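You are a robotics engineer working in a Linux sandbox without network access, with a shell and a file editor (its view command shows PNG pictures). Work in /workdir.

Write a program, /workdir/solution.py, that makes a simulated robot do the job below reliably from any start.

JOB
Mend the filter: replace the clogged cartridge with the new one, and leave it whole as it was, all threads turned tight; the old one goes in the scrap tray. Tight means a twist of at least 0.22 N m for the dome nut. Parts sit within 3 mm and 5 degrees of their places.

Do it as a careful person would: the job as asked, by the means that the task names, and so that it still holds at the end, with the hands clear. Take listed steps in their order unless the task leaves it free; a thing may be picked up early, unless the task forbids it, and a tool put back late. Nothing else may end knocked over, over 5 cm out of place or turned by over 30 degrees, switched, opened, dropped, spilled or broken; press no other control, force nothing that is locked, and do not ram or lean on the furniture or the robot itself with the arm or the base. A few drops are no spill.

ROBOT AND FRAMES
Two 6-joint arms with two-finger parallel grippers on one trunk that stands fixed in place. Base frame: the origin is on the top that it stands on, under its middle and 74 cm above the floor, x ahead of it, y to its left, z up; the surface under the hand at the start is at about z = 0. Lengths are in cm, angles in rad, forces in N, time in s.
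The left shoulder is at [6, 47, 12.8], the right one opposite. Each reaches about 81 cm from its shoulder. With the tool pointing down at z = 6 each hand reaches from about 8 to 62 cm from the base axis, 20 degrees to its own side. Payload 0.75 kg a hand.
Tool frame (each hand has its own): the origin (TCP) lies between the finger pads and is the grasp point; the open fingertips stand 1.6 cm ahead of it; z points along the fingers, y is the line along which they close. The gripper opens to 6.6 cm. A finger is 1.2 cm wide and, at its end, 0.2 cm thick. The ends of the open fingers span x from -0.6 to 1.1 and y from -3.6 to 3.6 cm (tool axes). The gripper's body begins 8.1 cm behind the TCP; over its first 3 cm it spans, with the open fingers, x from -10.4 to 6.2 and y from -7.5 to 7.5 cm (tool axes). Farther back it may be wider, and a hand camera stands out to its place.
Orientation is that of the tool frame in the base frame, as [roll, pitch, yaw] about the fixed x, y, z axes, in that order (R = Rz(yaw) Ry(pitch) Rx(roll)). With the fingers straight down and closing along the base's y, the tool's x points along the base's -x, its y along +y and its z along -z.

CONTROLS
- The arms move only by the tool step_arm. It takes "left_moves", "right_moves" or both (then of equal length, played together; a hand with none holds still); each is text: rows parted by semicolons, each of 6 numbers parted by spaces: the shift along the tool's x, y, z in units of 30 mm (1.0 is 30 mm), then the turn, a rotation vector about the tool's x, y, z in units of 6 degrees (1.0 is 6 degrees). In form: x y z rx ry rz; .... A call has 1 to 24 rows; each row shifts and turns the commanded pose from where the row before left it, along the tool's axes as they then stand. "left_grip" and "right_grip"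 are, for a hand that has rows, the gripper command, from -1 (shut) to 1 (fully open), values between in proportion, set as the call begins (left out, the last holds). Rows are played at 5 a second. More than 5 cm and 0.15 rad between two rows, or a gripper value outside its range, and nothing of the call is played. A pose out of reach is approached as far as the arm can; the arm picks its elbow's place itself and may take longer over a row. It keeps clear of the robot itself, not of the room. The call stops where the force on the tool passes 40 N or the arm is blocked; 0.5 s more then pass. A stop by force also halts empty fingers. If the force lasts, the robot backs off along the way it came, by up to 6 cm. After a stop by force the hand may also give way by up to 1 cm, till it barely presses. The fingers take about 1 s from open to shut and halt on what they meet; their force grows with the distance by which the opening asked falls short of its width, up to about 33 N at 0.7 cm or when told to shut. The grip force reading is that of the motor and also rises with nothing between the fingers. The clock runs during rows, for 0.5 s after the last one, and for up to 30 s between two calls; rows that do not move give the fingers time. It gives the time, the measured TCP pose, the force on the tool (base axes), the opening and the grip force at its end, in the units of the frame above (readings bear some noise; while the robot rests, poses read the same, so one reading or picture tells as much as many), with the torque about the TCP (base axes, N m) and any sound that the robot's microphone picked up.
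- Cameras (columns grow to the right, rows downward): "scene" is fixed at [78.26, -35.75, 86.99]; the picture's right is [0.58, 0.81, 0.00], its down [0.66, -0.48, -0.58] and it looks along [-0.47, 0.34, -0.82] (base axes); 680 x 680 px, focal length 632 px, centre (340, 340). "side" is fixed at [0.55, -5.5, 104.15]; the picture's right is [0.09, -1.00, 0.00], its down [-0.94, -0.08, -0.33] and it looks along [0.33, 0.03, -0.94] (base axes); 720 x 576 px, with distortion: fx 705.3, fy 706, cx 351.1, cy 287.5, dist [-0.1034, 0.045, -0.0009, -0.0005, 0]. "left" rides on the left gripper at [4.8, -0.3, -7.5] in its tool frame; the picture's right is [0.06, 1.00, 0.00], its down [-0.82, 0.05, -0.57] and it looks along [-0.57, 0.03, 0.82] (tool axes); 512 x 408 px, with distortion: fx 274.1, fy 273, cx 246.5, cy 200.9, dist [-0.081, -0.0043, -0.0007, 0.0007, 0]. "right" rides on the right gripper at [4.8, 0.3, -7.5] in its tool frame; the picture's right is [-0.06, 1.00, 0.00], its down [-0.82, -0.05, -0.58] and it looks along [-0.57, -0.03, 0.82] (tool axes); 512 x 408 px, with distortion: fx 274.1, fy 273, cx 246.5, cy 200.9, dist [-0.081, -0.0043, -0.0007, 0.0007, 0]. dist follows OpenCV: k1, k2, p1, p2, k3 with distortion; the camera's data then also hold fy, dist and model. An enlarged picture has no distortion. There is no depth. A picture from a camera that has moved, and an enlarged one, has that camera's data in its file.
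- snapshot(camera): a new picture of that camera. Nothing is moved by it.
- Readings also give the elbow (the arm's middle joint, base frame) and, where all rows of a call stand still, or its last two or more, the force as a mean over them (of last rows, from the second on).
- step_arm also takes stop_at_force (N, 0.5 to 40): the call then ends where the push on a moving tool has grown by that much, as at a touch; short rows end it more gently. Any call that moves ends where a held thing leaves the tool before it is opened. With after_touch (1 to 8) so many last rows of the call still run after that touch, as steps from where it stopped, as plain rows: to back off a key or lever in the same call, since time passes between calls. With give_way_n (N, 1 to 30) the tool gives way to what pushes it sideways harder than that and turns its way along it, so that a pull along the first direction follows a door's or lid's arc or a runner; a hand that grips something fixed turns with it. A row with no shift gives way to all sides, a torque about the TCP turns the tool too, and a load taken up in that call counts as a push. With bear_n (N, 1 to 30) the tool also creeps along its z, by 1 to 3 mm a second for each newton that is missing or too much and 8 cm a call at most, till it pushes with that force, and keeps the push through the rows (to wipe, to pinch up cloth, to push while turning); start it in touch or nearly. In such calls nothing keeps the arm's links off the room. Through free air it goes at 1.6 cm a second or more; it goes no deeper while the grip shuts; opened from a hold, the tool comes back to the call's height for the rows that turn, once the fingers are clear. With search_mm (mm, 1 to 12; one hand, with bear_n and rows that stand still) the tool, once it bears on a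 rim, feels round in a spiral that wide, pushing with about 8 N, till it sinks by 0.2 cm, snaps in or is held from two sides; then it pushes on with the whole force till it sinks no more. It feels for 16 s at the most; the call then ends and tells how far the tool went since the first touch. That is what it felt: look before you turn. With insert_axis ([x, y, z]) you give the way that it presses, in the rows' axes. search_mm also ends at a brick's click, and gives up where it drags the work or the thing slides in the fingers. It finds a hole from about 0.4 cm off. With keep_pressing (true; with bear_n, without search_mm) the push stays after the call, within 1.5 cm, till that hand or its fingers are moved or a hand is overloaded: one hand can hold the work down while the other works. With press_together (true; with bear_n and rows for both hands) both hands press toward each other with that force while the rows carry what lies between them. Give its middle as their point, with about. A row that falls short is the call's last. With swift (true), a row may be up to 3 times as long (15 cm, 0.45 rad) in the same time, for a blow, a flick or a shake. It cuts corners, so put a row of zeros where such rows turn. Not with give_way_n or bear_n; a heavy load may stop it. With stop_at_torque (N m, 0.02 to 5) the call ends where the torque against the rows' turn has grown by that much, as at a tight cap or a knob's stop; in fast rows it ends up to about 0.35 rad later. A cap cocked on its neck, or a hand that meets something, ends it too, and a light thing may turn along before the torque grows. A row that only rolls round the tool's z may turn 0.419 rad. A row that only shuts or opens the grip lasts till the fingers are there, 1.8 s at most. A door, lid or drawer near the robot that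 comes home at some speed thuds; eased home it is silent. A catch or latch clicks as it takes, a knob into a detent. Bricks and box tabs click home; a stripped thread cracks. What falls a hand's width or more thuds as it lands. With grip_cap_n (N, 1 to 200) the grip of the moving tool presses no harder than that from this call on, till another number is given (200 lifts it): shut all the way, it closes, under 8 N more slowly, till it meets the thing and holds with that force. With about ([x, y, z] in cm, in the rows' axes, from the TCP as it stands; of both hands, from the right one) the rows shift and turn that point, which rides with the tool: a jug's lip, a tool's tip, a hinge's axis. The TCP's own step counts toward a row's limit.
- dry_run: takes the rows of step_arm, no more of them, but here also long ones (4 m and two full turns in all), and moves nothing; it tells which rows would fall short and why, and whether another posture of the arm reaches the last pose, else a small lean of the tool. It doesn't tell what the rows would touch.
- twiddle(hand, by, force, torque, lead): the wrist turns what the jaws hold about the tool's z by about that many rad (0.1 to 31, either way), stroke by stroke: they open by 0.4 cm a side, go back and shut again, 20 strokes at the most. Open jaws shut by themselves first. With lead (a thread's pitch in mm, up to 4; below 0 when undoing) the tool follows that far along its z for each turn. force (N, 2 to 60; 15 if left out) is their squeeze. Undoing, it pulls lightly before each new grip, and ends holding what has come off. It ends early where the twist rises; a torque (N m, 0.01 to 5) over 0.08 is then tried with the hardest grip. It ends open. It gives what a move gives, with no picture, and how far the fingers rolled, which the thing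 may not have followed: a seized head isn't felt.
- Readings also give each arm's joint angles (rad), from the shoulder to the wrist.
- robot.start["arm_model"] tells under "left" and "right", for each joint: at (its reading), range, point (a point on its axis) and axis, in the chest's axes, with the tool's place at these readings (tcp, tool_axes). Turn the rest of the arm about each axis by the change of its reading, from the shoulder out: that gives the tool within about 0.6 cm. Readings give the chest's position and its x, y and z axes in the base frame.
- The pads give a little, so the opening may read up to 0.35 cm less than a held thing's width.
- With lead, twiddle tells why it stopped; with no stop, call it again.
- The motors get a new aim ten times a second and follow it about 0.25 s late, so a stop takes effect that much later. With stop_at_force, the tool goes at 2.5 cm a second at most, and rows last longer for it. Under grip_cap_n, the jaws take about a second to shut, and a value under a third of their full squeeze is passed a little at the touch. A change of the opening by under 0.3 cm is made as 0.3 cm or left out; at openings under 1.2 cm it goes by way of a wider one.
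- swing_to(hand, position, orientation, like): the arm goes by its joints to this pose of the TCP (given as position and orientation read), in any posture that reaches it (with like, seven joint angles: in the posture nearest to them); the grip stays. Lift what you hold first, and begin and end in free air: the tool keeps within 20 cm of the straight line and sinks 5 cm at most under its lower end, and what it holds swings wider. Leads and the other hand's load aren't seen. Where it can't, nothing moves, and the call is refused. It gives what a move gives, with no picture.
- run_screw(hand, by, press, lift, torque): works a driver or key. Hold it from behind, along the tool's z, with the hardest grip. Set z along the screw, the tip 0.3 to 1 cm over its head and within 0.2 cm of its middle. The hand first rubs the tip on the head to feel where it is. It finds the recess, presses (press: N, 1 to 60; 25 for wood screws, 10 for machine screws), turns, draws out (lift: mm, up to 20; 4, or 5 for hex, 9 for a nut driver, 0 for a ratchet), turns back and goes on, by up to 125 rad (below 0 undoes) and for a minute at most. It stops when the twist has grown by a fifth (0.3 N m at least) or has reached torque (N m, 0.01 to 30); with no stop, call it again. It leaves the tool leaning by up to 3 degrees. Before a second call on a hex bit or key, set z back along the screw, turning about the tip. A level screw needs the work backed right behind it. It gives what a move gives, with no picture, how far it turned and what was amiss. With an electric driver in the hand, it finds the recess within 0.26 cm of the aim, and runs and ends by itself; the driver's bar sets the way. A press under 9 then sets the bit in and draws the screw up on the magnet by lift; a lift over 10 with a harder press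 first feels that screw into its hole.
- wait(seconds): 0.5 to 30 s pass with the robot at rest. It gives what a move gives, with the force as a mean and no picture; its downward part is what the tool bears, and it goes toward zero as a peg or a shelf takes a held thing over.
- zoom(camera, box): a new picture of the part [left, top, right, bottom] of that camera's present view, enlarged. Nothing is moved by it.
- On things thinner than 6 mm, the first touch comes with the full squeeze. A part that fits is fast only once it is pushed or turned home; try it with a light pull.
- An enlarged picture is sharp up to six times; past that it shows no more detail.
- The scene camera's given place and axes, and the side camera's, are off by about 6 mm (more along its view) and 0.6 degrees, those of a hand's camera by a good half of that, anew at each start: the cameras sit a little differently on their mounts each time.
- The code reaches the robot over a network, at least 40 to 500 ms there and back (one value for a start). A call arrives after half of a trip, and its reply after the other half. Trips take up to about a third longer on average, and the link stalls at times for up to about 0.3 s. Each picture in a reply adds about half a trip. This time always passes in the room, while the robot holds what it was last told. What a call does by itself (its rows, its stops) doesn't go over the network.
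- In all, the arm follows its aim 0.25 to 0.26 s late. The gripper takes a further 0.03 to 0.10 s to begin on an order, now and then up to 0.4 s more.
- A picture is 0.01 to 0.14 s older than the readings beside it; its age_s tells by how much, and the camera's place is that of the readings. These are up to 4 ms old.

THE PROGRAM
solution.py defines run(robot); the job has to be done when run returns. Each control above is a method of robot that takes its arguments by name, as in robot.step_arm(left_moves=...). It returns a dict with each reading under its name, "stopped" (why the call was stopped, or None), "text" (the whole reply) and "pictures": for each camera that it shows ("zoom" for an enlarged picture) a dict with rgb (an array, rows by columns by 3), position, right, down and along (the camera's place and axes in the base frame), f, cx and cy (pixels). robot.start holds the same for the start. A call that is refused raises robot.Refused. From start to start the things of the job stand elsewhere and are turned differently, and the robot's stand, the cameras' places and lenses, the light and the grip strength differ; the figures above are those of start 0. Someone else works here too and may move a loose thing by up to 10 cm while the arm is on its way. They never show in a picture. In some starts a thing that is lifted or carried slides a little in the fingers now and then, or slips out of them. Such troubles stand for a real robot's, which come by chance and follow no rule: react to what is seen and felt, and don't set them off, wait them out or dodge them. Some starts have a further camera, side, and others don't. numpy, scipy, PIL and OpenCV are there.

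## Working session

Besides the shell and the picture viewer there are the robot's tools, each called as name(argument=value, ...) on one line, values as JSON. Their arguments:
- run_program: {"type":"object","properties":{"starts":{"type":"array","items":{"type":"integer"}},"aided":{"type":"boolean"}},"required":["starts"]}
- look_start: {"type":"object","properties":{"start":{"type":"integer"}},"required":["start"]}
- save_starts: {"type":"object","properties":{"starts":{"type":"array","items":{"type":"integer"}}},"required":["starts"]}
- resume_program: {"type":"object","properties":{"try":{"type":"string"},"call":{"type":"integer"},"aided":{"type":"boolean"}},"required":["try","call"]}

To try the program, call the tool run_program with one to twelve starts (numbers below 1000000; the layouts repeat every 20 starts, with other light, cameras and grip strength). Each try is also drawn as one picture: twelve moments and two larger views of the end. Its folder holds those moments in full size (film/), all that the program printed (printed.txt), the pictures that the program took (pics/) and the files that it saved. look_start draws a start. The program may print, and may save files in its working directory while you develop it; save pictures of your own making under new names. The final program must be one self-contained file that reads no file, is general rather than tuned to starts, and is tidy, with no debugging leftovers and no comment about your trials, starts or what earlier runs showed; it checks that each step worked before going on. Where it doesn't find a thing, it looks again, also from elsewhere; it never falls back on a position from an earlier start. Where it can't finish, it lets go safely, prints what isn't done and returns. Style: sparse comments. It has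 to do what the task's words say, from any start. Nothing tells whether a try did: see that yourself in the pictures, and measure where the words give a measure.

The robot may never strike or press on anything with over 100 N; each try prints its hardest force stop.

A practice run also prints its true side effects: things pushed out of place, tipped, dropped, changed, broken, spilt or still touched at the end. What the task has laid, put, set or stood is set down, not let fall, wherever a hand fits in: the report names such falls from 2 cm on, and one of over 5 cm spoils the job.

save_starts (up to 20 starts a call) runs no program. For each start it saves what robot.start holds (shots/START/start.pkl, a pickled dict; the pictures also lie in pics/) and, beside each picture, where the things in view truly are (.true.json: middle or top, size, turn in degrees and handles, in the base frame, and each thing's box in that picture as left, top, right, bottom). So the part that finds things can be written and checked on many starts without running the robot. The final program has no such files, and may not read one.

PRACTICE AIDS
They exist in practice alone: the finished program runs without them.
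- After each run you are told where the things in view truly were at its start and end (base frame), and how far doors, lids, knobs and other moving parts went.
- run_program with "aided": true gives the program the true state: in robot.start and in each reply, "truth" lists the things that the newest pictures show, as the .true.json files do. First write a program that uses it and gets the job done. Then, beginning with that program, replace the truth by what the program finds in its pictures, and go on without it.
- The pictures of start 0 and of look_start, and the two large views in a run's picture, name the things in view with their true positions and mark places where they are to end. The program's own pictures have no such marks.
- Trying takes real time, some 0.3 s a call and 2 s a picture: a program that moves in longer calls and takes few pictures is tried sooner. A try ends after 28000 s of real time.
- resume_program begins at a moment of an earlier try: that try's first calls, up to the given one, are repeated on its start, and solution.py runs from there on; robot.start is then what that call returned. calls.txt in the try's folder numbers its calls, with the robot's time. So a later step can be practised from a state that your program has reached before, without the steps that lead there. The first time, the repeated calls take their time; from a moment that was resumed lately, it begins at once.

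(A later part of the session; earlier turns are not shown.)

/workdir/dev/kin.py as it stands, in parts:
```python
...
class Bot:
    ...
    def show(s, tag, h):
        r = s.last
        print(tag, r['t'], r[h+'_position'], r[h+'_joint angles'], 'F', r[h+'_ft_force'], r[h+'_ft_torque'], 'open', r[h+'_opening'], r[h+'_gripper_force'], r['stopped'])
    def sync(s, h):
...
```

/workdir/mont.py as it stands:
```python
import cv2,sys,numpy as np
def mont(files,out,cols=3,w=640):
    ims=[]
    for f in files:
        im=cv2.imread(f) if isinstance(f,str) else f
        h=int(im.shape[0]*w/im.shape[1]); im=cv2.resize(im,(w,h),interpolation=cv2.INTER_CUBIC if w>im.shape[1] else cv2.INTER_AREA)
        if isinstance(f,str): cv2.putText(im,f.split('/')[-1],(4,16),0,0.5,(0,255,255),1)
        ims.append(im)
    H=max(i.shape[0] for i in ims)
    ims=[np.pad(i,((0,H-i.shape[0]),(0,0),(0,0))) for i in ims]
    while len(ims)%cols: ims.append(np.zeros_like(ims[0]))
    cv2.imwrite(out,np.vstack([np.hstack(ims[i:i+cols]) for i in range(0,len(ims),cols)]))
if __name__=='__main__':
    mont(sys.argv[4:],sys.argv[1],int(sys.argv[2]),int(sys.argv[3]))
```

```bash
cd /workdir && cat dev/vis.py dev/dbg.py && cat /tmp/a.py
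```

```text
# ---------------------------------------------------------------- shapes and their outlines in pictures

COLOUR = dict(table=(110, 110, 110), plate=(80, 80, 80), label=(195, 190, 182), brass=(140, 105, 45),
              blue=(50, 80, 135), nut=(52, 52, 52), white=(190, 188, 185), tan=(140, 108, 76), paper=(110, 106, 98),
              dirt=(70, 52, 42), bore=(18, 18, 18), steel=(105, 105, 108), red=(140, 40, 35), finger=(36, 36, 36))
MATERIAL = {name: i for i, name in enumerate(COLOUR)}
PALETTE = np.array(list(COLOUR.values()), float)


def tf(T, X):
    return X @ T[:3, :3].T + T[:3, 3]


def unit(v):
    return v / (np.linalg.norm(v, axis=-1, keepdims=True) + 1e-12)


def segment(a, b, n):
    a, b = np.asarray(a, float), np.asarray(b, float)
    return a + (np.arange(n)[:, None] + 1) / (n + 1) * (b - a), np.tile(unit(b - a), (n, 1))


def circle(r, z, n):
    a = np.arange(n) * 2 * np.pi / n
    return np.c_[r * np.cos(a), r * np.sin(a), np.full(n, z)], np.c_[-np.sin(a), np.cos(a), np.zeros(n)]


class Tube:
    """Upright tube; rough is how far (cm) its outline may stray, None if it only hides things."""

    def __init__(self, r, z0, z1, material, rough=0.01, bore=0.0, frame=None):
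        self.r, self.z0, self.z1, self.rough, self.bore = r, z0, z1, rough, bore
        self.material, self.frame = MATERIAL[material], frame

    def hit(self, eye, d):
        if self.frame is not None:
            eye, d = tf(self.frame, eye), d @ self.frame[:3, :3].T
        a, b = d[:, 0] ** 2 + d[:, 1] ** 2 + 1e-12, d[:, :2] @ eye[:2]

        def span(r):
            root = b * b - a * (eye[:2] @ eye[:2] - r * r)
            half = np.where(root > 0, np.sqrt(abs(root)) / a, -1e6)
            return -b / a - half, -b / a + half
        ends = (np.array([[self.z0], [self.z1]]) - eye[2]) / (d[:, 2] + 1e-12)
        near, far = span(self.r)
        near, far = np.maximum(near, ends.min(0)), np.minimum(far, ends.max(0))
        enter, leave = span(self.bore)
        inside = (enter < near) & (near < leave)
        t = np.where(inside, leave, near)
        return np.where((t < far) & (t > 0), t, np.inf), np.where(inside, MATERIAL['bore'], self.material)

    def edges(self, eye):
        out = [circle(r, z, 97 if r > 1 else 41) for r in (self.r, self.bore) if r for z in (self.z0, self.z1)]
        off = np.hypot(*eye[:2])
        if off > 1.02 * self.r:
            for side in (-1, 1):
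                a = np.arctan2(eye[1], eye[0]) + side * np.arccos(self.r / off)
                x, y = self.r * np.cos(a), self.r * np.sin(a)
                out.append(segment([x, y, self.z0], [x, y, self.z1], int(2 + 2.5 * (self.z1 - self.z0))))
        return out


class Slab:
    def __init__(self, lo, hi, material, rough=0.01):
        self.lo, self.hi, self.material, self.rough = np.array(lo), np.array(hi), MATERIAL[material], rough

    def hit(self, eye, d):
        a, b = (self.lo - eye) / (d + 1e-12), (self.hi - eye) / (d + 1e-12)
        near, far = np.minimum(a, b).max(1), np.maximum(a, b).min(1)
        return np.where((near < far) & (near > 0), near, np.inf), np.full(len(d), self.material)

    def edges(self, eye):
        (x0, y0, _), (x1, y1, z) = self.lo, self.hi
        c = np.array([[x0, y0, z], [x1, y0, z], [x1, y1, z], [x0, y1, z]])
        return [segment(a, b, int(7 + 1.6 * np.linalg.norm(b - a))) for a, b in zip(c, np.roll(c, -1, 0))]


ALONG_X = pose(rv([0, np.pi / 2, 0]), [0, 0, 0]) @ pose(np.eye(3), [0, 0, -2.4])
HEAD = [Slab([-8.45, -5.95, 0], [8.45, 5.95, 0.78], 'plate', 0.08),
        Slab([-3.8, -5.55, 0.7], [3.8, -3.65, 0.81], 'label'),
        Tube(3.4, 0.8, 3.9, 'brass', 0.04), Tube(2.45, 3.9, 4.8, 'brass', None),
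        Tube(1.3, -4.9, 4.9, 'brass', None, frame=ALONG_X), Tube(0.9, -7.9, 7.9, 'brass', None, frame=ALONG_X),
        Tube(0.3, 4.8, 15.4, 'steel')]


def cartridge(z, cap, side):
    return [Tube(1.9, z, z + 0.6, cap, bore=0.6), Tube(1.83, z + 0.6, z + 7.4, side, 0.06, 0.6),
            Tube(1.9, z + 7.4, z + 8, cap, bore=0.6)]


def disc(z):
    return [Tube(2.35, z, z + 1.2, 'blue', bore=0.38)]


def nut(z):
    return [Tube(1.65, z, z + 1.5, 'nut', 0.05, 0.32)]


class View:
    """A picture with its pinhole model, white-balanced on its own middle tone."""

    def __init__(self, p):
        self.f = np.array([p['f'], p.get('fy', p['f'])])
        self.c = np.array([p['cx'], p['cy']]) - 0.5
        rgb = np.ascontiguousarray(p['rgb'])
        if p.get('dist') is not None:
            K = np.array([[self.f[0], 0, self.c[0]], [0, self.f[1], self.c[1]], [0, 0, 1]])
            rgb = cv2.undistort(rgb, K, np.array(p['dist'], float))
        self.rgb = rgb
        self.size = np.array(rgb.shape[1::-1])
        self.img = cv2.GaussianBlur(rgb.astype(np.float32), (0, 0), 0.9)
        self.T = pose(Rot.from_matrix(np.c_[p['right'], p['down'], p['along']]).as_matrix(), p['position'])

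    def px(self, X):
        return X[..., :2] / np.maximum(X[..., 2:], 0.5) * self.f + self.c

    def ray(self, u):
        return np.concatenate([(u - self.c) / self.f, np.ones(u.shape[:-1] + (1,))], -1)

    def inside(self, u, margin=4):
        return np.all((u > margin) & (u < self.size - 1 - margin), -1)


def cast(view, scene, u):
    """Depth, material and solid first met behind each pixel; scene lists (solids, pose in the camera)."""
    d = view.ray(u)
    depth, material, who = np.full(len(u), 1e3), np.zeros(len(u), int), np.zeros(len(u), np.int64)
    for solids, T in scene:
        eye, local = inv(T)[:3, 3], d @ T[:3, :3]
        for s in solids:
            t, m = s.hit(eye, local)
            k = t < depth
            depth[k], material[k], who[k] = t[k], m[k], id(s)
    return depth, material, who


class Outline:
    """Visible edge points of a body, each with the colour step to be expected across it."""

    def __init__(self, view, solids, T, others=(), mask=None):
        eye = inv(T)[:3, 3]
        parts = [(X, D, np.full(len(X), i)) for i, s in enumerate(solids) if s.rough for X, D in s.edges(eye)]
        X, D, owner = (np.concatenate(k) for k in zip(*parts))
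        P = tf(T, X)
        u = view.px(P)
        along = unit(view.px(tf(T, X + 0.01 * D)) - u)
        n = np.c_[along[:, 1], -along[:, 0]]
        ok = view.inside(u) & (P[:, 2] > 2)
        if mask is not None:
            ok[ok] = mask[u[ok, 1].astype(int), u[ok, 0].astype(int)] == 0
        X, owner, P, u, n = X[ok], owner[ok], P[ok], u[ok], n[ok]
        probes = np.concatenate([u + k * n for k in (-0.05, 0.05, -2.5, 2.5)])
        depth, material, who = (a.reshape(4, -1) for a in cast(view, [(solids, T), *others], probes))
        mine = who[:2] == np.array([id(s) for s in solids])[owner]
        ok = (mine & (abs(depth[:2] - P[:, 2]) < 0.3)).any(0) & (depth[:2].min(0) > P[:, 2] - 0.3)
        ok &= (material[0] != material[1]) & (material[:2] == material[2:]).all(0)
        a, b = PALETTE[material[0, ok]], PALETTE[material[1, ok]]
        la, lb = a.mean(1, keepdims=True), b.mean(1, keepdims=True)
        hue = (a - la) - (b - lb)
        tinted = np.linalg.norm(hue, axis=1, keepdims=True) > 30
        shade = np.sign(la - lb) * (abs(np.log(la / lb)) > 0.5)
        self.step = tinted * unit(hue) * 1.2 + shade * np.where(tinted, 0.06, 1 / 3)
        self.X, self.n, self.u, self.owner = X[ok], n[ok], u[ok], owner[ok]
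        self.scale = view.f[0] / P[ok, 2]
        rough = np.array([s.rough or 0 for s in solids])[self.owner]
        rough[(material[:2, ok] == MATERIAL['bore']).any(0)] = 0.01
        self.sigma = np.hypot(0.5, rough * self.scale)

    def response(self, g):
        """Strength of colour gradients g (points, trials, rgb) as evidence of each point's edge."""
        free = ~self.step.any(1)
        s = np.einsum('nkc,nc->nk', g, self.step)
        s[free] = 0.6 * abs(g[free].mean(2))
        return s


def sample(img, u):
    u = u.astype(np.float32)
    return cv2.remap(img, u[..., 0], u[..., 1], cv2.INTER_LINEAR, borderMode=cv2.BORDER_REPLICATE)


def match_edges(view, line, reach):
    """Offset in pixels from each outline point to the best edge across it, and that edge's strength."""
    k = np.arange(-reach - 2, reach + 3)
    along = np.c_[-line.n[:, 1], line.n[:, 0]]
    grid = line.u[:, None] + k[:, None] * line.n[:, None]
    profile = sum(sample(view.img, grid + o * along[:, None]) for o in (-1.5, 0, 1.5)) / 3
    s = line.response((profile[:, :-2] - profile[:, 2:]) / 2)
    peaks = s[:, 1:-1] * ((s[:, 1:-1] >= s[:, :-2]) & (s[:, 1:-1] > s[:, 2:]))
    i, r = np.argmax(np.sqrt(np.maximum(peaks, 0)) * (1 - 0.45 * abs(k[2:-2]) / reach), 1), np.arange(len(s))
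    a, b, c = s[r, i], s[r, i + 1], s[r, i + 2]
    return k[i + 2] + np.clip(0.5 * (a - c) / (a - 2 * b + c - 1e-9), -1, 1), peaks[r, i]


def twisted(T, x):
    """T shifted by x[:3] and turned by x[3:] in its own axes."""
    return T @ pose(rv(x[3:]), x[:3])


def twist(A, B):
    D = inv(A) @ B
    return np.r_[D[:3, 3], logr(D[:3, :3])]


def pixel_jacobian(view, T, X):
    P = tf(T, X)
    J = np.zeros((len(X), 2, 3))
    J[:, 0, 0], J[:, 1, 1], J[:, :, 2] = 1, 1, -P[:, :2] / P[:, 2:]
    J = J * (view.f / P[:, 2:])[:, :, None] @ T[:3, :3]
    return np.concatenate([J, np.cross(X[:, None], J)], 2)


def coarse_pose(view, solids, T, cov, others, mask):
    """Random search within cov for the pose whose outline lies best on the picture's edges."""
    rng = np.random.default_rng(0)
    T0, info, wide = T, np.linalg.inv(cov), cov * 1.5
    for _ in range(7):
        line = Outline(view, solids, T, others, mask)
        if len(line.X) < 12:
            break
        J = pixel_jacobian(view, T, line.X)
        spread = np.sqrt(np.einsum('nia,ab,nib->', J, wide, J) / len(J) / 2)
        if spread < 2.5:
            break
        blur = np.clip(spread / 3, 1.2, 8)
        img = cv2.GaussianBlur(view.img, (0, 0), blur)
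        x = rng.standard_normal((900, 6)) @ np.linalg.cholesky(wide).T
        x[0] = 0
        u = line.u[:, None] + np.einsum('nia,ka->nki', J, x)
        gap = blur * line.n[:, None]
        s = np.tanh(line.response(sample(img, u - gap) - sample(img, u + gap)) / 14)
        weight = np.where(line.step.any(1), 1, 0.4) / np.sqrt(np.bincount(line.owner)[line.owner] + 20)
        far = x + twist(T0, T)
        score = weight @ s / weight.sum() - 0.002 * np.einsum('ka,ab,kb->k', far, info, far)
        best = x[np.argsort(-score)[:12]]
        apart = np.sqrt((np.einsum('nia,ka->kni', J, best - best[0]) ** 2).mean((1, 2)))
        best = best[apart < 3 * blur]
        T = twisted(T, best[:4].mean(0))
        seen = np.einsum('nia,ni->na', J, line.n)
        wide = np.linalg.inv(np.linalg.inv(wide) + seen.T @ seen / len(J) / (0.9 * blur) ** 2)
    return T


class Fit:
    """Pose T of a body in the camera, its information, and the share of the outline that bears it out."""

    def __init__(self, view, solids, guess, cov, others=(), mask=None):
        T, prior = coarse_pose(view, solids, guess, cov, others, mask), np.linalg.inv(cov)
        self.T, self.info, self.share, self.count, self.line = T, np.zeros((6, 6)), 0.0, 0, None
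        for reach in (9, 6, 4, 3, 3):
            line = Outline(view, solids, T, others, mask)
            if len(line.X) < 12:
                return
            off, strength = match_edges(view, line, int(reach + line.sigma.max()))
            J = np.einsum('nia,ni->na', pixel_jacobian(view, T, line.X), line.n)
            base = np.clip((strength - 0.6) / 2.5, 0, 1) / line.sigma ** 2 / (1 + np.bincount(line.owner)[line.owner] / 12)
            x, x0 = np.zeros(6), twist(guess, T)
            for _ in range(4):
                w = base * np.maximum(1 - ((off - J @ x) / (0.6 * reach + 1.5 * line.sigma)) ** 2, 0) ** 2
                H = J.T * w @ J
                x = np.linalg.solve(H + prior, J.T @ (w * off) - prior @ x0)
            T = twisted(T, x)
        self.residual = off - J @ x
        self.good = (abs(self.residual) < 0.6 + 1.6 * line.sigma) & (strength > 1.0)
        self.T, self.info, self.line = T, H, line
        self.share, self.count = self.good.mean(), int(self.good.sum())


def spread(shift, turn, at=0.0):
    """Covariance of a pose that is unsure by shift (cm) and turn (rad) about the height at on its axis."""
    A = np.eye(6)
    A[0, 4], A[1, 3] = -at, at
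    return A @ np.diag(np.r_[np.ones(3) * shift, np.ones(3) * turn] ** 2) @ A.T
import sys; sys.path.insert(0,'/workdir')
from mont import mont
np.set_printoptions(precision=3,suppress=True,linewidth=200)
def draw(v,fits,txt=''):
    im=cv2.resize(v.rgb[:,:,::-1],None,fx=1,fy=1).copy()
    for f in fits:
        if f.line is None: continue
        for u,g in zip(v.px(tf(f.T,f.line.X)),f.good): cv2.circle(im,tuple(np.round(u*16).astype(int)),14,(0,255,0) if g else (0,0,255),-1,cv2.LINE_AA,4)
    cv2.putText(im,txt+' '+' '.join('%.2f/%d'%(f.share,f.count) for f in fits),(4,18),0,0.55,(0,255,255),1)
    return im
for f in ('kin','vis','dbg'): exec(open(f'dev/{f}.py').read())
S=HEAD+cartridge(4.8,'tan','dirt')[1:2]+disc(12.8)+nut(14.7)+[Tube(2.8,4,4.9,'blue',None)]
S[len(HEAD)].rough=None
out=[];ims=[]
for st in (25,28,33,34,22,21):
    P=pickle.load(open(f'runs/010_start{st}/data.pkl','rb'))['pics']
    for i,p in enumerate(P):
        if p['tag'] in('fingers','full','snap'): continue
        t=[t for t in p['truth'] if t['name']=='filter head'][0]
        H=pose(rv([0,0,np.radians(t['yaw'])]),t['centre'][:2]+[0])
        v=View(p['pic']); t0=time.time()
        f=Fit(v,S,inv(v.T)@H,spread(0.8,0.05,22))
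        out.append(dict(st=st,h=p['cam'],tag=p['tag'],read=p['read'],cam=v.T,T=f.T,info=f.info,H=H,share=f.share,cmd=p['cmd']))
        ims.append((f.share,draw(v,[f],f"{st} {i} {p['cam']} {p['tag']}")))
    print(st,time.time()-t0,np.array([o['share'] for o in out if o['st']==st]).round(2))
pickle.dump(out,open('my/kin.pkl','wb'))
ims.sort(key=lambda a:a[0])
mont([a[1] for a in ims[:8]+ims[40::60]],'my/a.png',4,500)
```

```bash
cd /workdir && cat dev/e5.py dev/e6.py; cat mont.py
```

```text
def proj(p,X):
    d=np.array(X,float)-p['position']
    return np.array([p['cx']+p['f']*d@p['right']/(d@p['along']),p['cy']+p['f']*d@p['down']/(d@p['along'])]), p['f']/(d@p['along'])
def run(robot):
    b=Bot(robot)
    for h in SHOULDER: b.sync(h)
    cams={c:b.snap(c) for c in ('scene','side')}
    def fz(X,w,tag):
        for c,p in cams.items():
            u,k=proj(p,X); H,W=p['rgb'].shape[:2]
            b.snap(c,tag,np.clip([u[0]-w*k*W/H,u[1]-w*k,u[0]+w*k*W/H,u[1]+w*k],0,[W,H,W,H]))
    def hz(h,tag):
        b.snap(h,tag); b.snap(h,tag,[118,70,374,274])
    def P(n,z): 
        b.tr(); return np.array(b.truth[n]['centre'][:2]+[z])
    def top(h,X):
        d=X-SHOULDER[h]; az=np.arctan2(d[1],d[0])
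        return pose(tool(az+np.pi-0.35,-0.52),X)@pose(np.eye(3),[0,0,-0.85])
    h='right'; up=lambda z:np.array([0,0,z])
    N=np.array([44,-45,0.]); R=tool(0,0)
    b.joint(h,pose(R,N+up(22))); b.go(h,pose(R,N+up(3)),2); b.go(h,pose(R,N+up(1.9)),2); b.tr('nut'); b.grip(h,4.6); b.line(h,pose(R,N+up(8))); b.grip(h,6.6)
    hz(h,'nut table'); b.line(h,pose(R,N+up(25)))
    for name,zg,S,zs in (('filter dome',12.7,[52,-17,0],8.7),('pressure disc',13.6,[58,-30,0],1.2),('clogged cartridge',11,[31,-31,0],6.7)):
        F=P(name,0)
        b.joint(h,top(h,F+up(26))); hz(h,name+' high'); b.go(h,top(h,F+up(17))); hz(h,name+' over'); fz(F+up(10),7,name)
        b.go(h,top(h,F+up(zg))); b.show('at',h); hz(h,name+' at'); b.tr(name,'head')
        b.grip(h,0); b.show('grip',h); hz(h,name+' grip'); b.tr(name,'head')
        b.go(h,top(h,F+up(zg+(13 if 'disc' not in name else 4))),0,step=0.7); b.show('lifted',h); b.tr(name,'head'); hz(h,name+' lifted'); fz(F+up(18),8,name)
        S=np.array(S,float)
        b.joint(h,top(h,S+up(26))); b.go(h,top(h,S+up(zs+2)),2); b.tr(name)
        b.go(h,top(h,S+up(zs)),1,step=0.4); b.show('down',h); b.tr(name); b.grip(h,6.6); b.tr(name)
        b.line(h,top(h,S+up(zs+6))); hz(h,name+' table'); b.line(h,top(h,S+up(26))); fz(S+up(zs/2),7,name)
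    F=P('filter head',0)
    fz(F+up(4),9,'bare'); fz(F+up(4),4,'bare'); fz(F+up(14),3,'bare')
    b.joint(h,top(h,F+up(26))); hz(h,'bare'); b.snap(h,'bare',[203,140,289,208])
    b.joint(h,top(h,F+[-6,-6,20])); hz(h,'bare')
    b.joint(h,pose(tool(0,0),[30,-47,30]))
    h='left'; C=P('new cartridge',0)
    b.joint(h,top(h,C+up(28))); hz(h,'new high'); b.go(h,top(h,C+up(11))); hz(h,'new over'); b.go(h,top(h,C+up(6.2))); b.grip(h,0); hz(h,'new grip'); b.tr('new')
    b.line(h,top(h,C+up(24))); b.joint(h,top(h,F+up(24))); b.go(h,top(h,F+up(23))); hz(h,'new over rod'); b.snap(h,'new over rod',[203,140,289,208]); b.tr('new','head')
    b.save()
def run(robot):
    b=Bot(robot); T={t['name']:t for t in robot.start['truth']}
    for h in SHOULDER: b.cmd[h]=pose(tool(0,0),b.cmd[h][:3,3]+[0,0,0.85])
    F=np.array(T['filter head']['centre'][:2]+[0])
    park={'left':pose(tool(0,0.2),[26,47,34]),'right':pose(tool(0,0.2),[26,-47,34])}
    for h in SHOULDER: b.joint(h,park[h])
    box=np.array([[x,y,0.8] for x in(-8.5,8.5) for y in(-6,6)]+[[x,y,15] for x in(-2.5,2.5) for y in(-2.5,2.5)])@rv([0,0,np.radians(T['filter head']['yaw'])]).T+F
    for h in SHOULDER:
        p=robot.start['pictures'][h]; mount=inv(rd_pose(robot.start,h))@pose(np.c_[p['right'],p['down'],p['along']],p['position'])
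        d=F-SHOULDER[h]; az=np.arctan2(d[1],d[0]); sg=1 if h=='right' else -1
        def shot(T,tag):
            q=ik(h,T)
            if q is None or (q<LO).any() or (q>HI).any() or q[2]<0.4: print('skip',h,tag); return
            b.joint(h,T); b.play(h,[b.cmd[h]]*2)
            C=inv(rd_pose(b.last,h)@mount); X=box@C[:3,:3].T+C[:3,3]; u=X[:,:2]/X[:,2:]*268+[246,201]
            c=(u.max(0)+u.min(0))/2; w=max((np.ptp(u,axis=0)+40)*[1,1.255])/2*np.array([1,0.797]); w=np.minimum(w,[256,204]); c=np.clip(c,w,[512,408]-w)
            b.snap(h,tag,np.r_[c-w,c+w])
        for w in (6.6,3.3,1.5):
            b.grip(h,w); b.snap(h,'fingers',[118,70,374,274])
        b.grip(h,6.6); b.snap(h,'full',[0,0,512,408]); b.snap(h,'snap')
        e=np.array([np.cos(az),np.sin(az),0]); n=np.array([-e[1],e[0],0])
        R=tool(az+sg*(np.pi-0.35),-0.52)
        b.joint(h,pose(tool(az,0.4),F-10*e+[0,0,30]))
        for o in ((0,0,27),(0,0,20),(0,0,27),(0,0,31),(0,0,27),(7,0,25),(0,0,27),(-7,0,25),(0,0,27),(0,5,25),(0,0,27),(0,-5,25),(0,0,27),(-11,0,20)):
            shot(pose(R,F+o[0]*e+o[1]*n+[0,0,o[2]]),'top %d %d %d'%o)
        b.joint(h,pose(R,F+[0,0,25]))
        shot(pose(tool(az+sg*(np.pi-0.8),-0.52),F+[0,0,24]),'topyaw')
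        shot(pose(tool(az+sg*(np.pi-0.35),-0.8),F+[0,0,24]),'tilt8')
        shot(pose(tool(az+sg*(np.pi-0.35),-0.3),F+[0,0,22]),'tilt3')
        lean=0
        while True:
            q=ik(h,pose(tool(az,lean),F+[0,0,21]))
            if q is not None and q[2]>0.5: break
            lean+=0.02
        for r in (-2.6,-1.3,0,1.3,2.6,0):
            shot(pose(tool(az,lean)@rv([0,0,sg*r]),F+[0,0,21]),'vert %.2f %.1f'%(lean,r))
        b.joint(h,pose(tool(az,0.4),F-10*e+[0,0,30])); b.joint(h,park[h])
    b.save()
import cv2,sys,numpy as np
def mont(files,out,cols=3,w=640):
    ims=[]
    for f in files:
        im=cv2.imread(f) if isinstance(f,str) else f
        h=int(im.shape[0]*w/im.shape[1]); im=cv2.resize(im,(w,h),interpolation=cv2.INTER_CUBIC if w>im.shape[1] else cv2.INTER_AREA)
        if isinstance(f,str): cv2.putText(im,f.split('/')[-1],(4,16),0,0.5,(0,255,255),1)
        ims.append(im)
    H=max(i.shape[0] for i in ims)
    ims=[np.pad(i,((0,H-i.shape[0]),(0,0),(0,0))) for i in ims]
    while len(ims)%cols: ims.append(np.zeros_like(ims[0]))
    cv2.imwrite(out,np.vstack([np.hstack(ims[i:i+cols]) for i in range(0,len(ims),cols)]))
if __name__=='__main__':
    mont(sys.argv[4:],sys.argv[1],int(sys.argv[2]),int(sys.argv[3]))
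```

```bash
cd /workdir && python3 - <<'E'
import pickle,sys
sys.path.insert(0,'.')
from mont import mont
import cv2,numpy as np
P=pickle.load(open('runs/009_start17/data.pkl','rb'))['pics']
for i,p in enumerate(P): print(i,p['cam'],p['tag'],p['pic']['rgb'].shape,round(p['pic']['f']),end=' | ')
def im(i):
    a=P[i]['pic']['rgb'][:,:,::-1].copy(); cv2.putText(a,f"{i} {P[i]['tag']}",(4,24),0,0.8,(0,255,255),2); return a
mont([im(i) for i,p in enumerate(P) if p['cam'] in('left','right') and p['pic']['f']>300],'my/a.png',5,400)
E
```

```text
0 scene  (680, 680, 3) 721 | 1 side  (576, 720, 3) 541 | 2 right nut table (408, 512, 3) 274 | 3 right nut table (410, 512, 3) 526 | 4 right filter dome high (408, 512, 3) 274 | 5 right filter dome high (410, 512, 3) 526 | 6 right filter dome over (408, 512, 3) 274 | 7 right filter dome over (410, 512, 3) 526 | 8 scene filter dome (680, 680, 3) 5384 | 9 side filter dome (579, 720, 3) 4117 | 10 right filter dome at (408, 512, 3) 274 | 11 right filter dome at (410, 512, 3) 526 | 12 right filter dome grip (408, 512, 3) 274 | 13 right filter dome grip (410, 512, 3) 526 | 14 right filter dome lifted (408, 512, 3) 274 | 15 right filter dome lifted (410, 512, 3) 526 | 16 scene filter dome (680, 680, 3) 4414 | 17 side filter dome (579, 720, 3) 3338 | 18 right filter dome table (408, 512, 3) 274 | 19 right filter dome table (410, 512, 3) 526 | 20 scene filter dome (680, 680, 3) 6125 | 21 side filter dome (579, 720, 3) 4348 | 22 right pressure disc high (408, 512, 3) 274 | 23 right pressure disc high (410, 512, 3) 526 | 24 right pressure disc over (408, 512, 3) 274 | 25 right pressure disc over (410, 512, 3) 526 | 26 scene pressure disc (680, 680, 3) 5326 | 27 side pressure disc (579, 720, 3) 4075 | 28 right pressure disc at (408, 512, 3) 274 |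 29 right pressure disc at (410, 512, 3) 526 | 30 right pressure disc grip (408, 512, 3) 274 | 31 right pressure disc grip (410, 512, 3) 526 | 32 right pressure disc lifted (408, 512, 3) 274 | 33 right pressure disc lifted (410, 512, 3) 526 | 34 scene pressure disc (680, 680, 3) 4454 | 35 side pressure disc (579, 720, 3) 3368 | 36 right pressure disc table (408, 512, 3) 274 | 37 right pressure disc table (410, 512, 3) 526 | 38 scene pressure disc (680, 680, 3) 6712 | 39 side pressure disc (579, 720, 3) 4175 | 40 right clogged cartridge high (408, 512, 3) 274 | 41 right clogged cartridge high (410, 512, 3) 526 | 42 right clogged cartridge over (408, 512, 3) 274 | 43 right clogged cartridge over (410, 512, 3) 526 | 44 scene clogged cartridge (680, 680, 3) 5384 | 45 side clogged cartridge (579, 720, 3) 4117 | 46 right clogged cartridge at (408, 512, 3) 274 | 47 right clogged cartridge at (410, 512, 3) 526 | 48 right clogged cartridge grip (408, 512, 3) 274 | 49 right clogged cartridge grip (410, 512, 3) 526 | 50 right clogged cartridge lifted (408, 512, 3) 274 | 51 right clogged cartridge lifted (410, 512, 3) 526 | 52 scene clogged cartridge (680, 680, 3) 4414 | 53 side clogged cartridge (579, 720, 3) 3338 | 54 right clogged cartridge table (408, 512, 3) 274 | 55 right clogged cartridge table (410, 512, 3) 526 | 56 scene clogged cartridge (680, 680, 3) 6202 | 57 side clogged cartridge (579, 720, 3) 3786 | 58 scene bare (680, 680, 3) 4336 | 59 side bare (579, 720, 3) 3360 | 60 scene bare (680, 680, 3) 9800 | 61 side bare (579, 720, 3) 7583 | 62 scene bare (680, 680, 3) 11529 | 63 side bare (579, 720, 3) 7903 | 64 right bare (408, 512, 3) 274 | 65 right bare (410, 512, 3) 526 | 66 right bare (410, 512, 3) 1621 | 67 right bare (408, 512, 3) 274 | 68 right bare (410, 512, 3) 526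 | 69 left new high (408, 512, 3) 274 | 70 left new high (410, 512, 3) 526 | 71 left new over (408, 512, 3) 274 | 72 left new over (410, 512, 3) 526 | 73 left new grip (408, 512, 3) 274 | 74 left new grip (410, 512, 3) 526 | 75 left new over rod (408, 512, 3) 274 | 76 left new over rod (410, 512, 3) 526 | 77 left new over rod (410, 512, 3) 1621 | 
```

View /workdir/my/a.png

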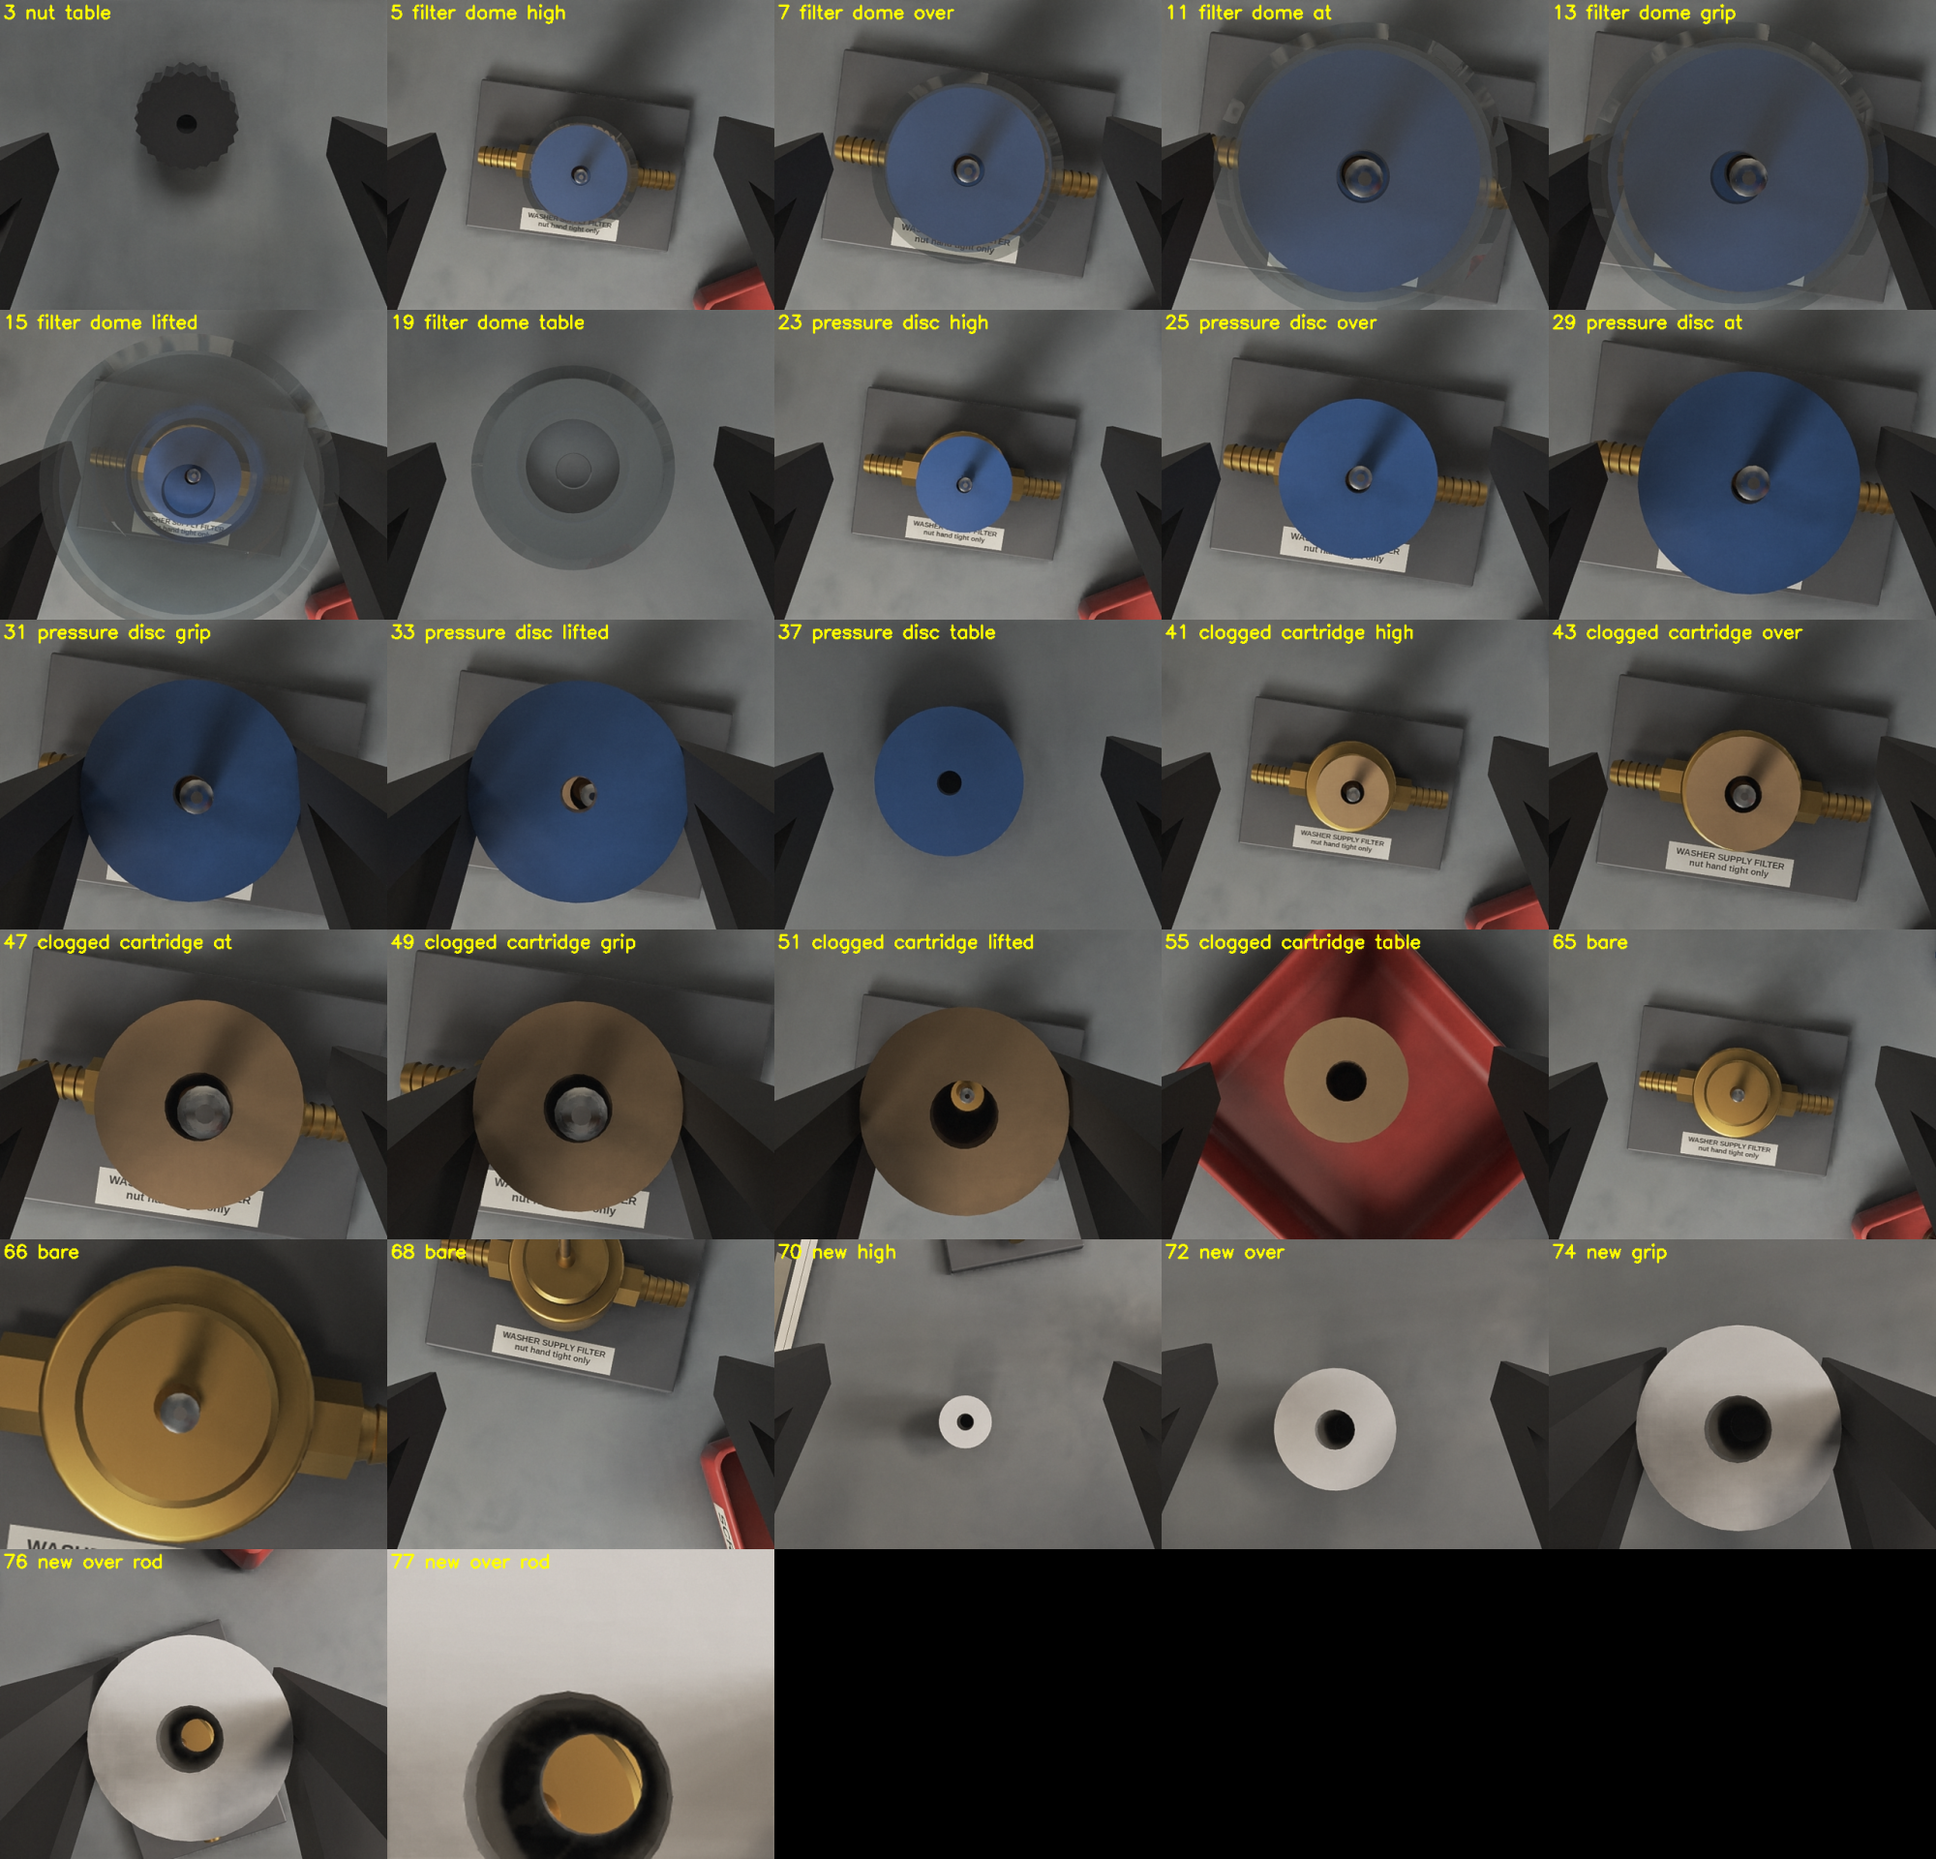

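View /workdir/start0/pics/000_scene.png

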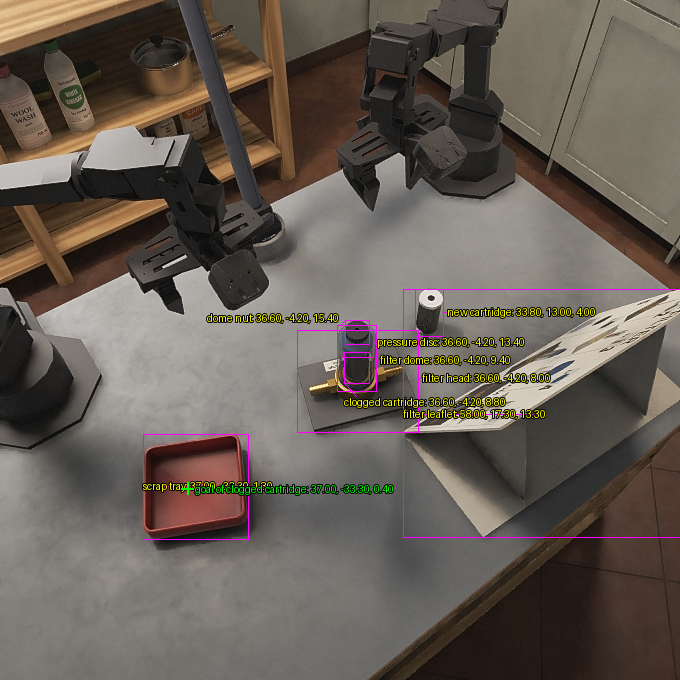

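```bash
cd /workdir && cat > /tmp/b.py <<'E'
for f in ('kin','vis','dbg'): exec(open(f'dev/{f}.py').read())
P=pickle.load(open('runs/010_start25/data.pkl','rb'))['pics']
ims=[]
for st in (25,28,33,34,22,21):
    P=pickle.load(open(f'runs/010_start{st}/data.pkl','rb'))['pics']
    for p in P:
        if p['tag']=='fingers' and (st==25 or p['read'][p['cam']+'_opening']>6): 
            a=p['pic']['rgb'][:,:,::-1].copy(); cv2.putText(a,f"{st} {p['cam']} {p['read'][p['cam']+'_opening']}",(4,24),0,0.8,(0,255,255),2); ims.append(a)
mont(ims,'my/a.png',4,480)
E
python3 /tmp/b.py
```

```text
(no output)
```

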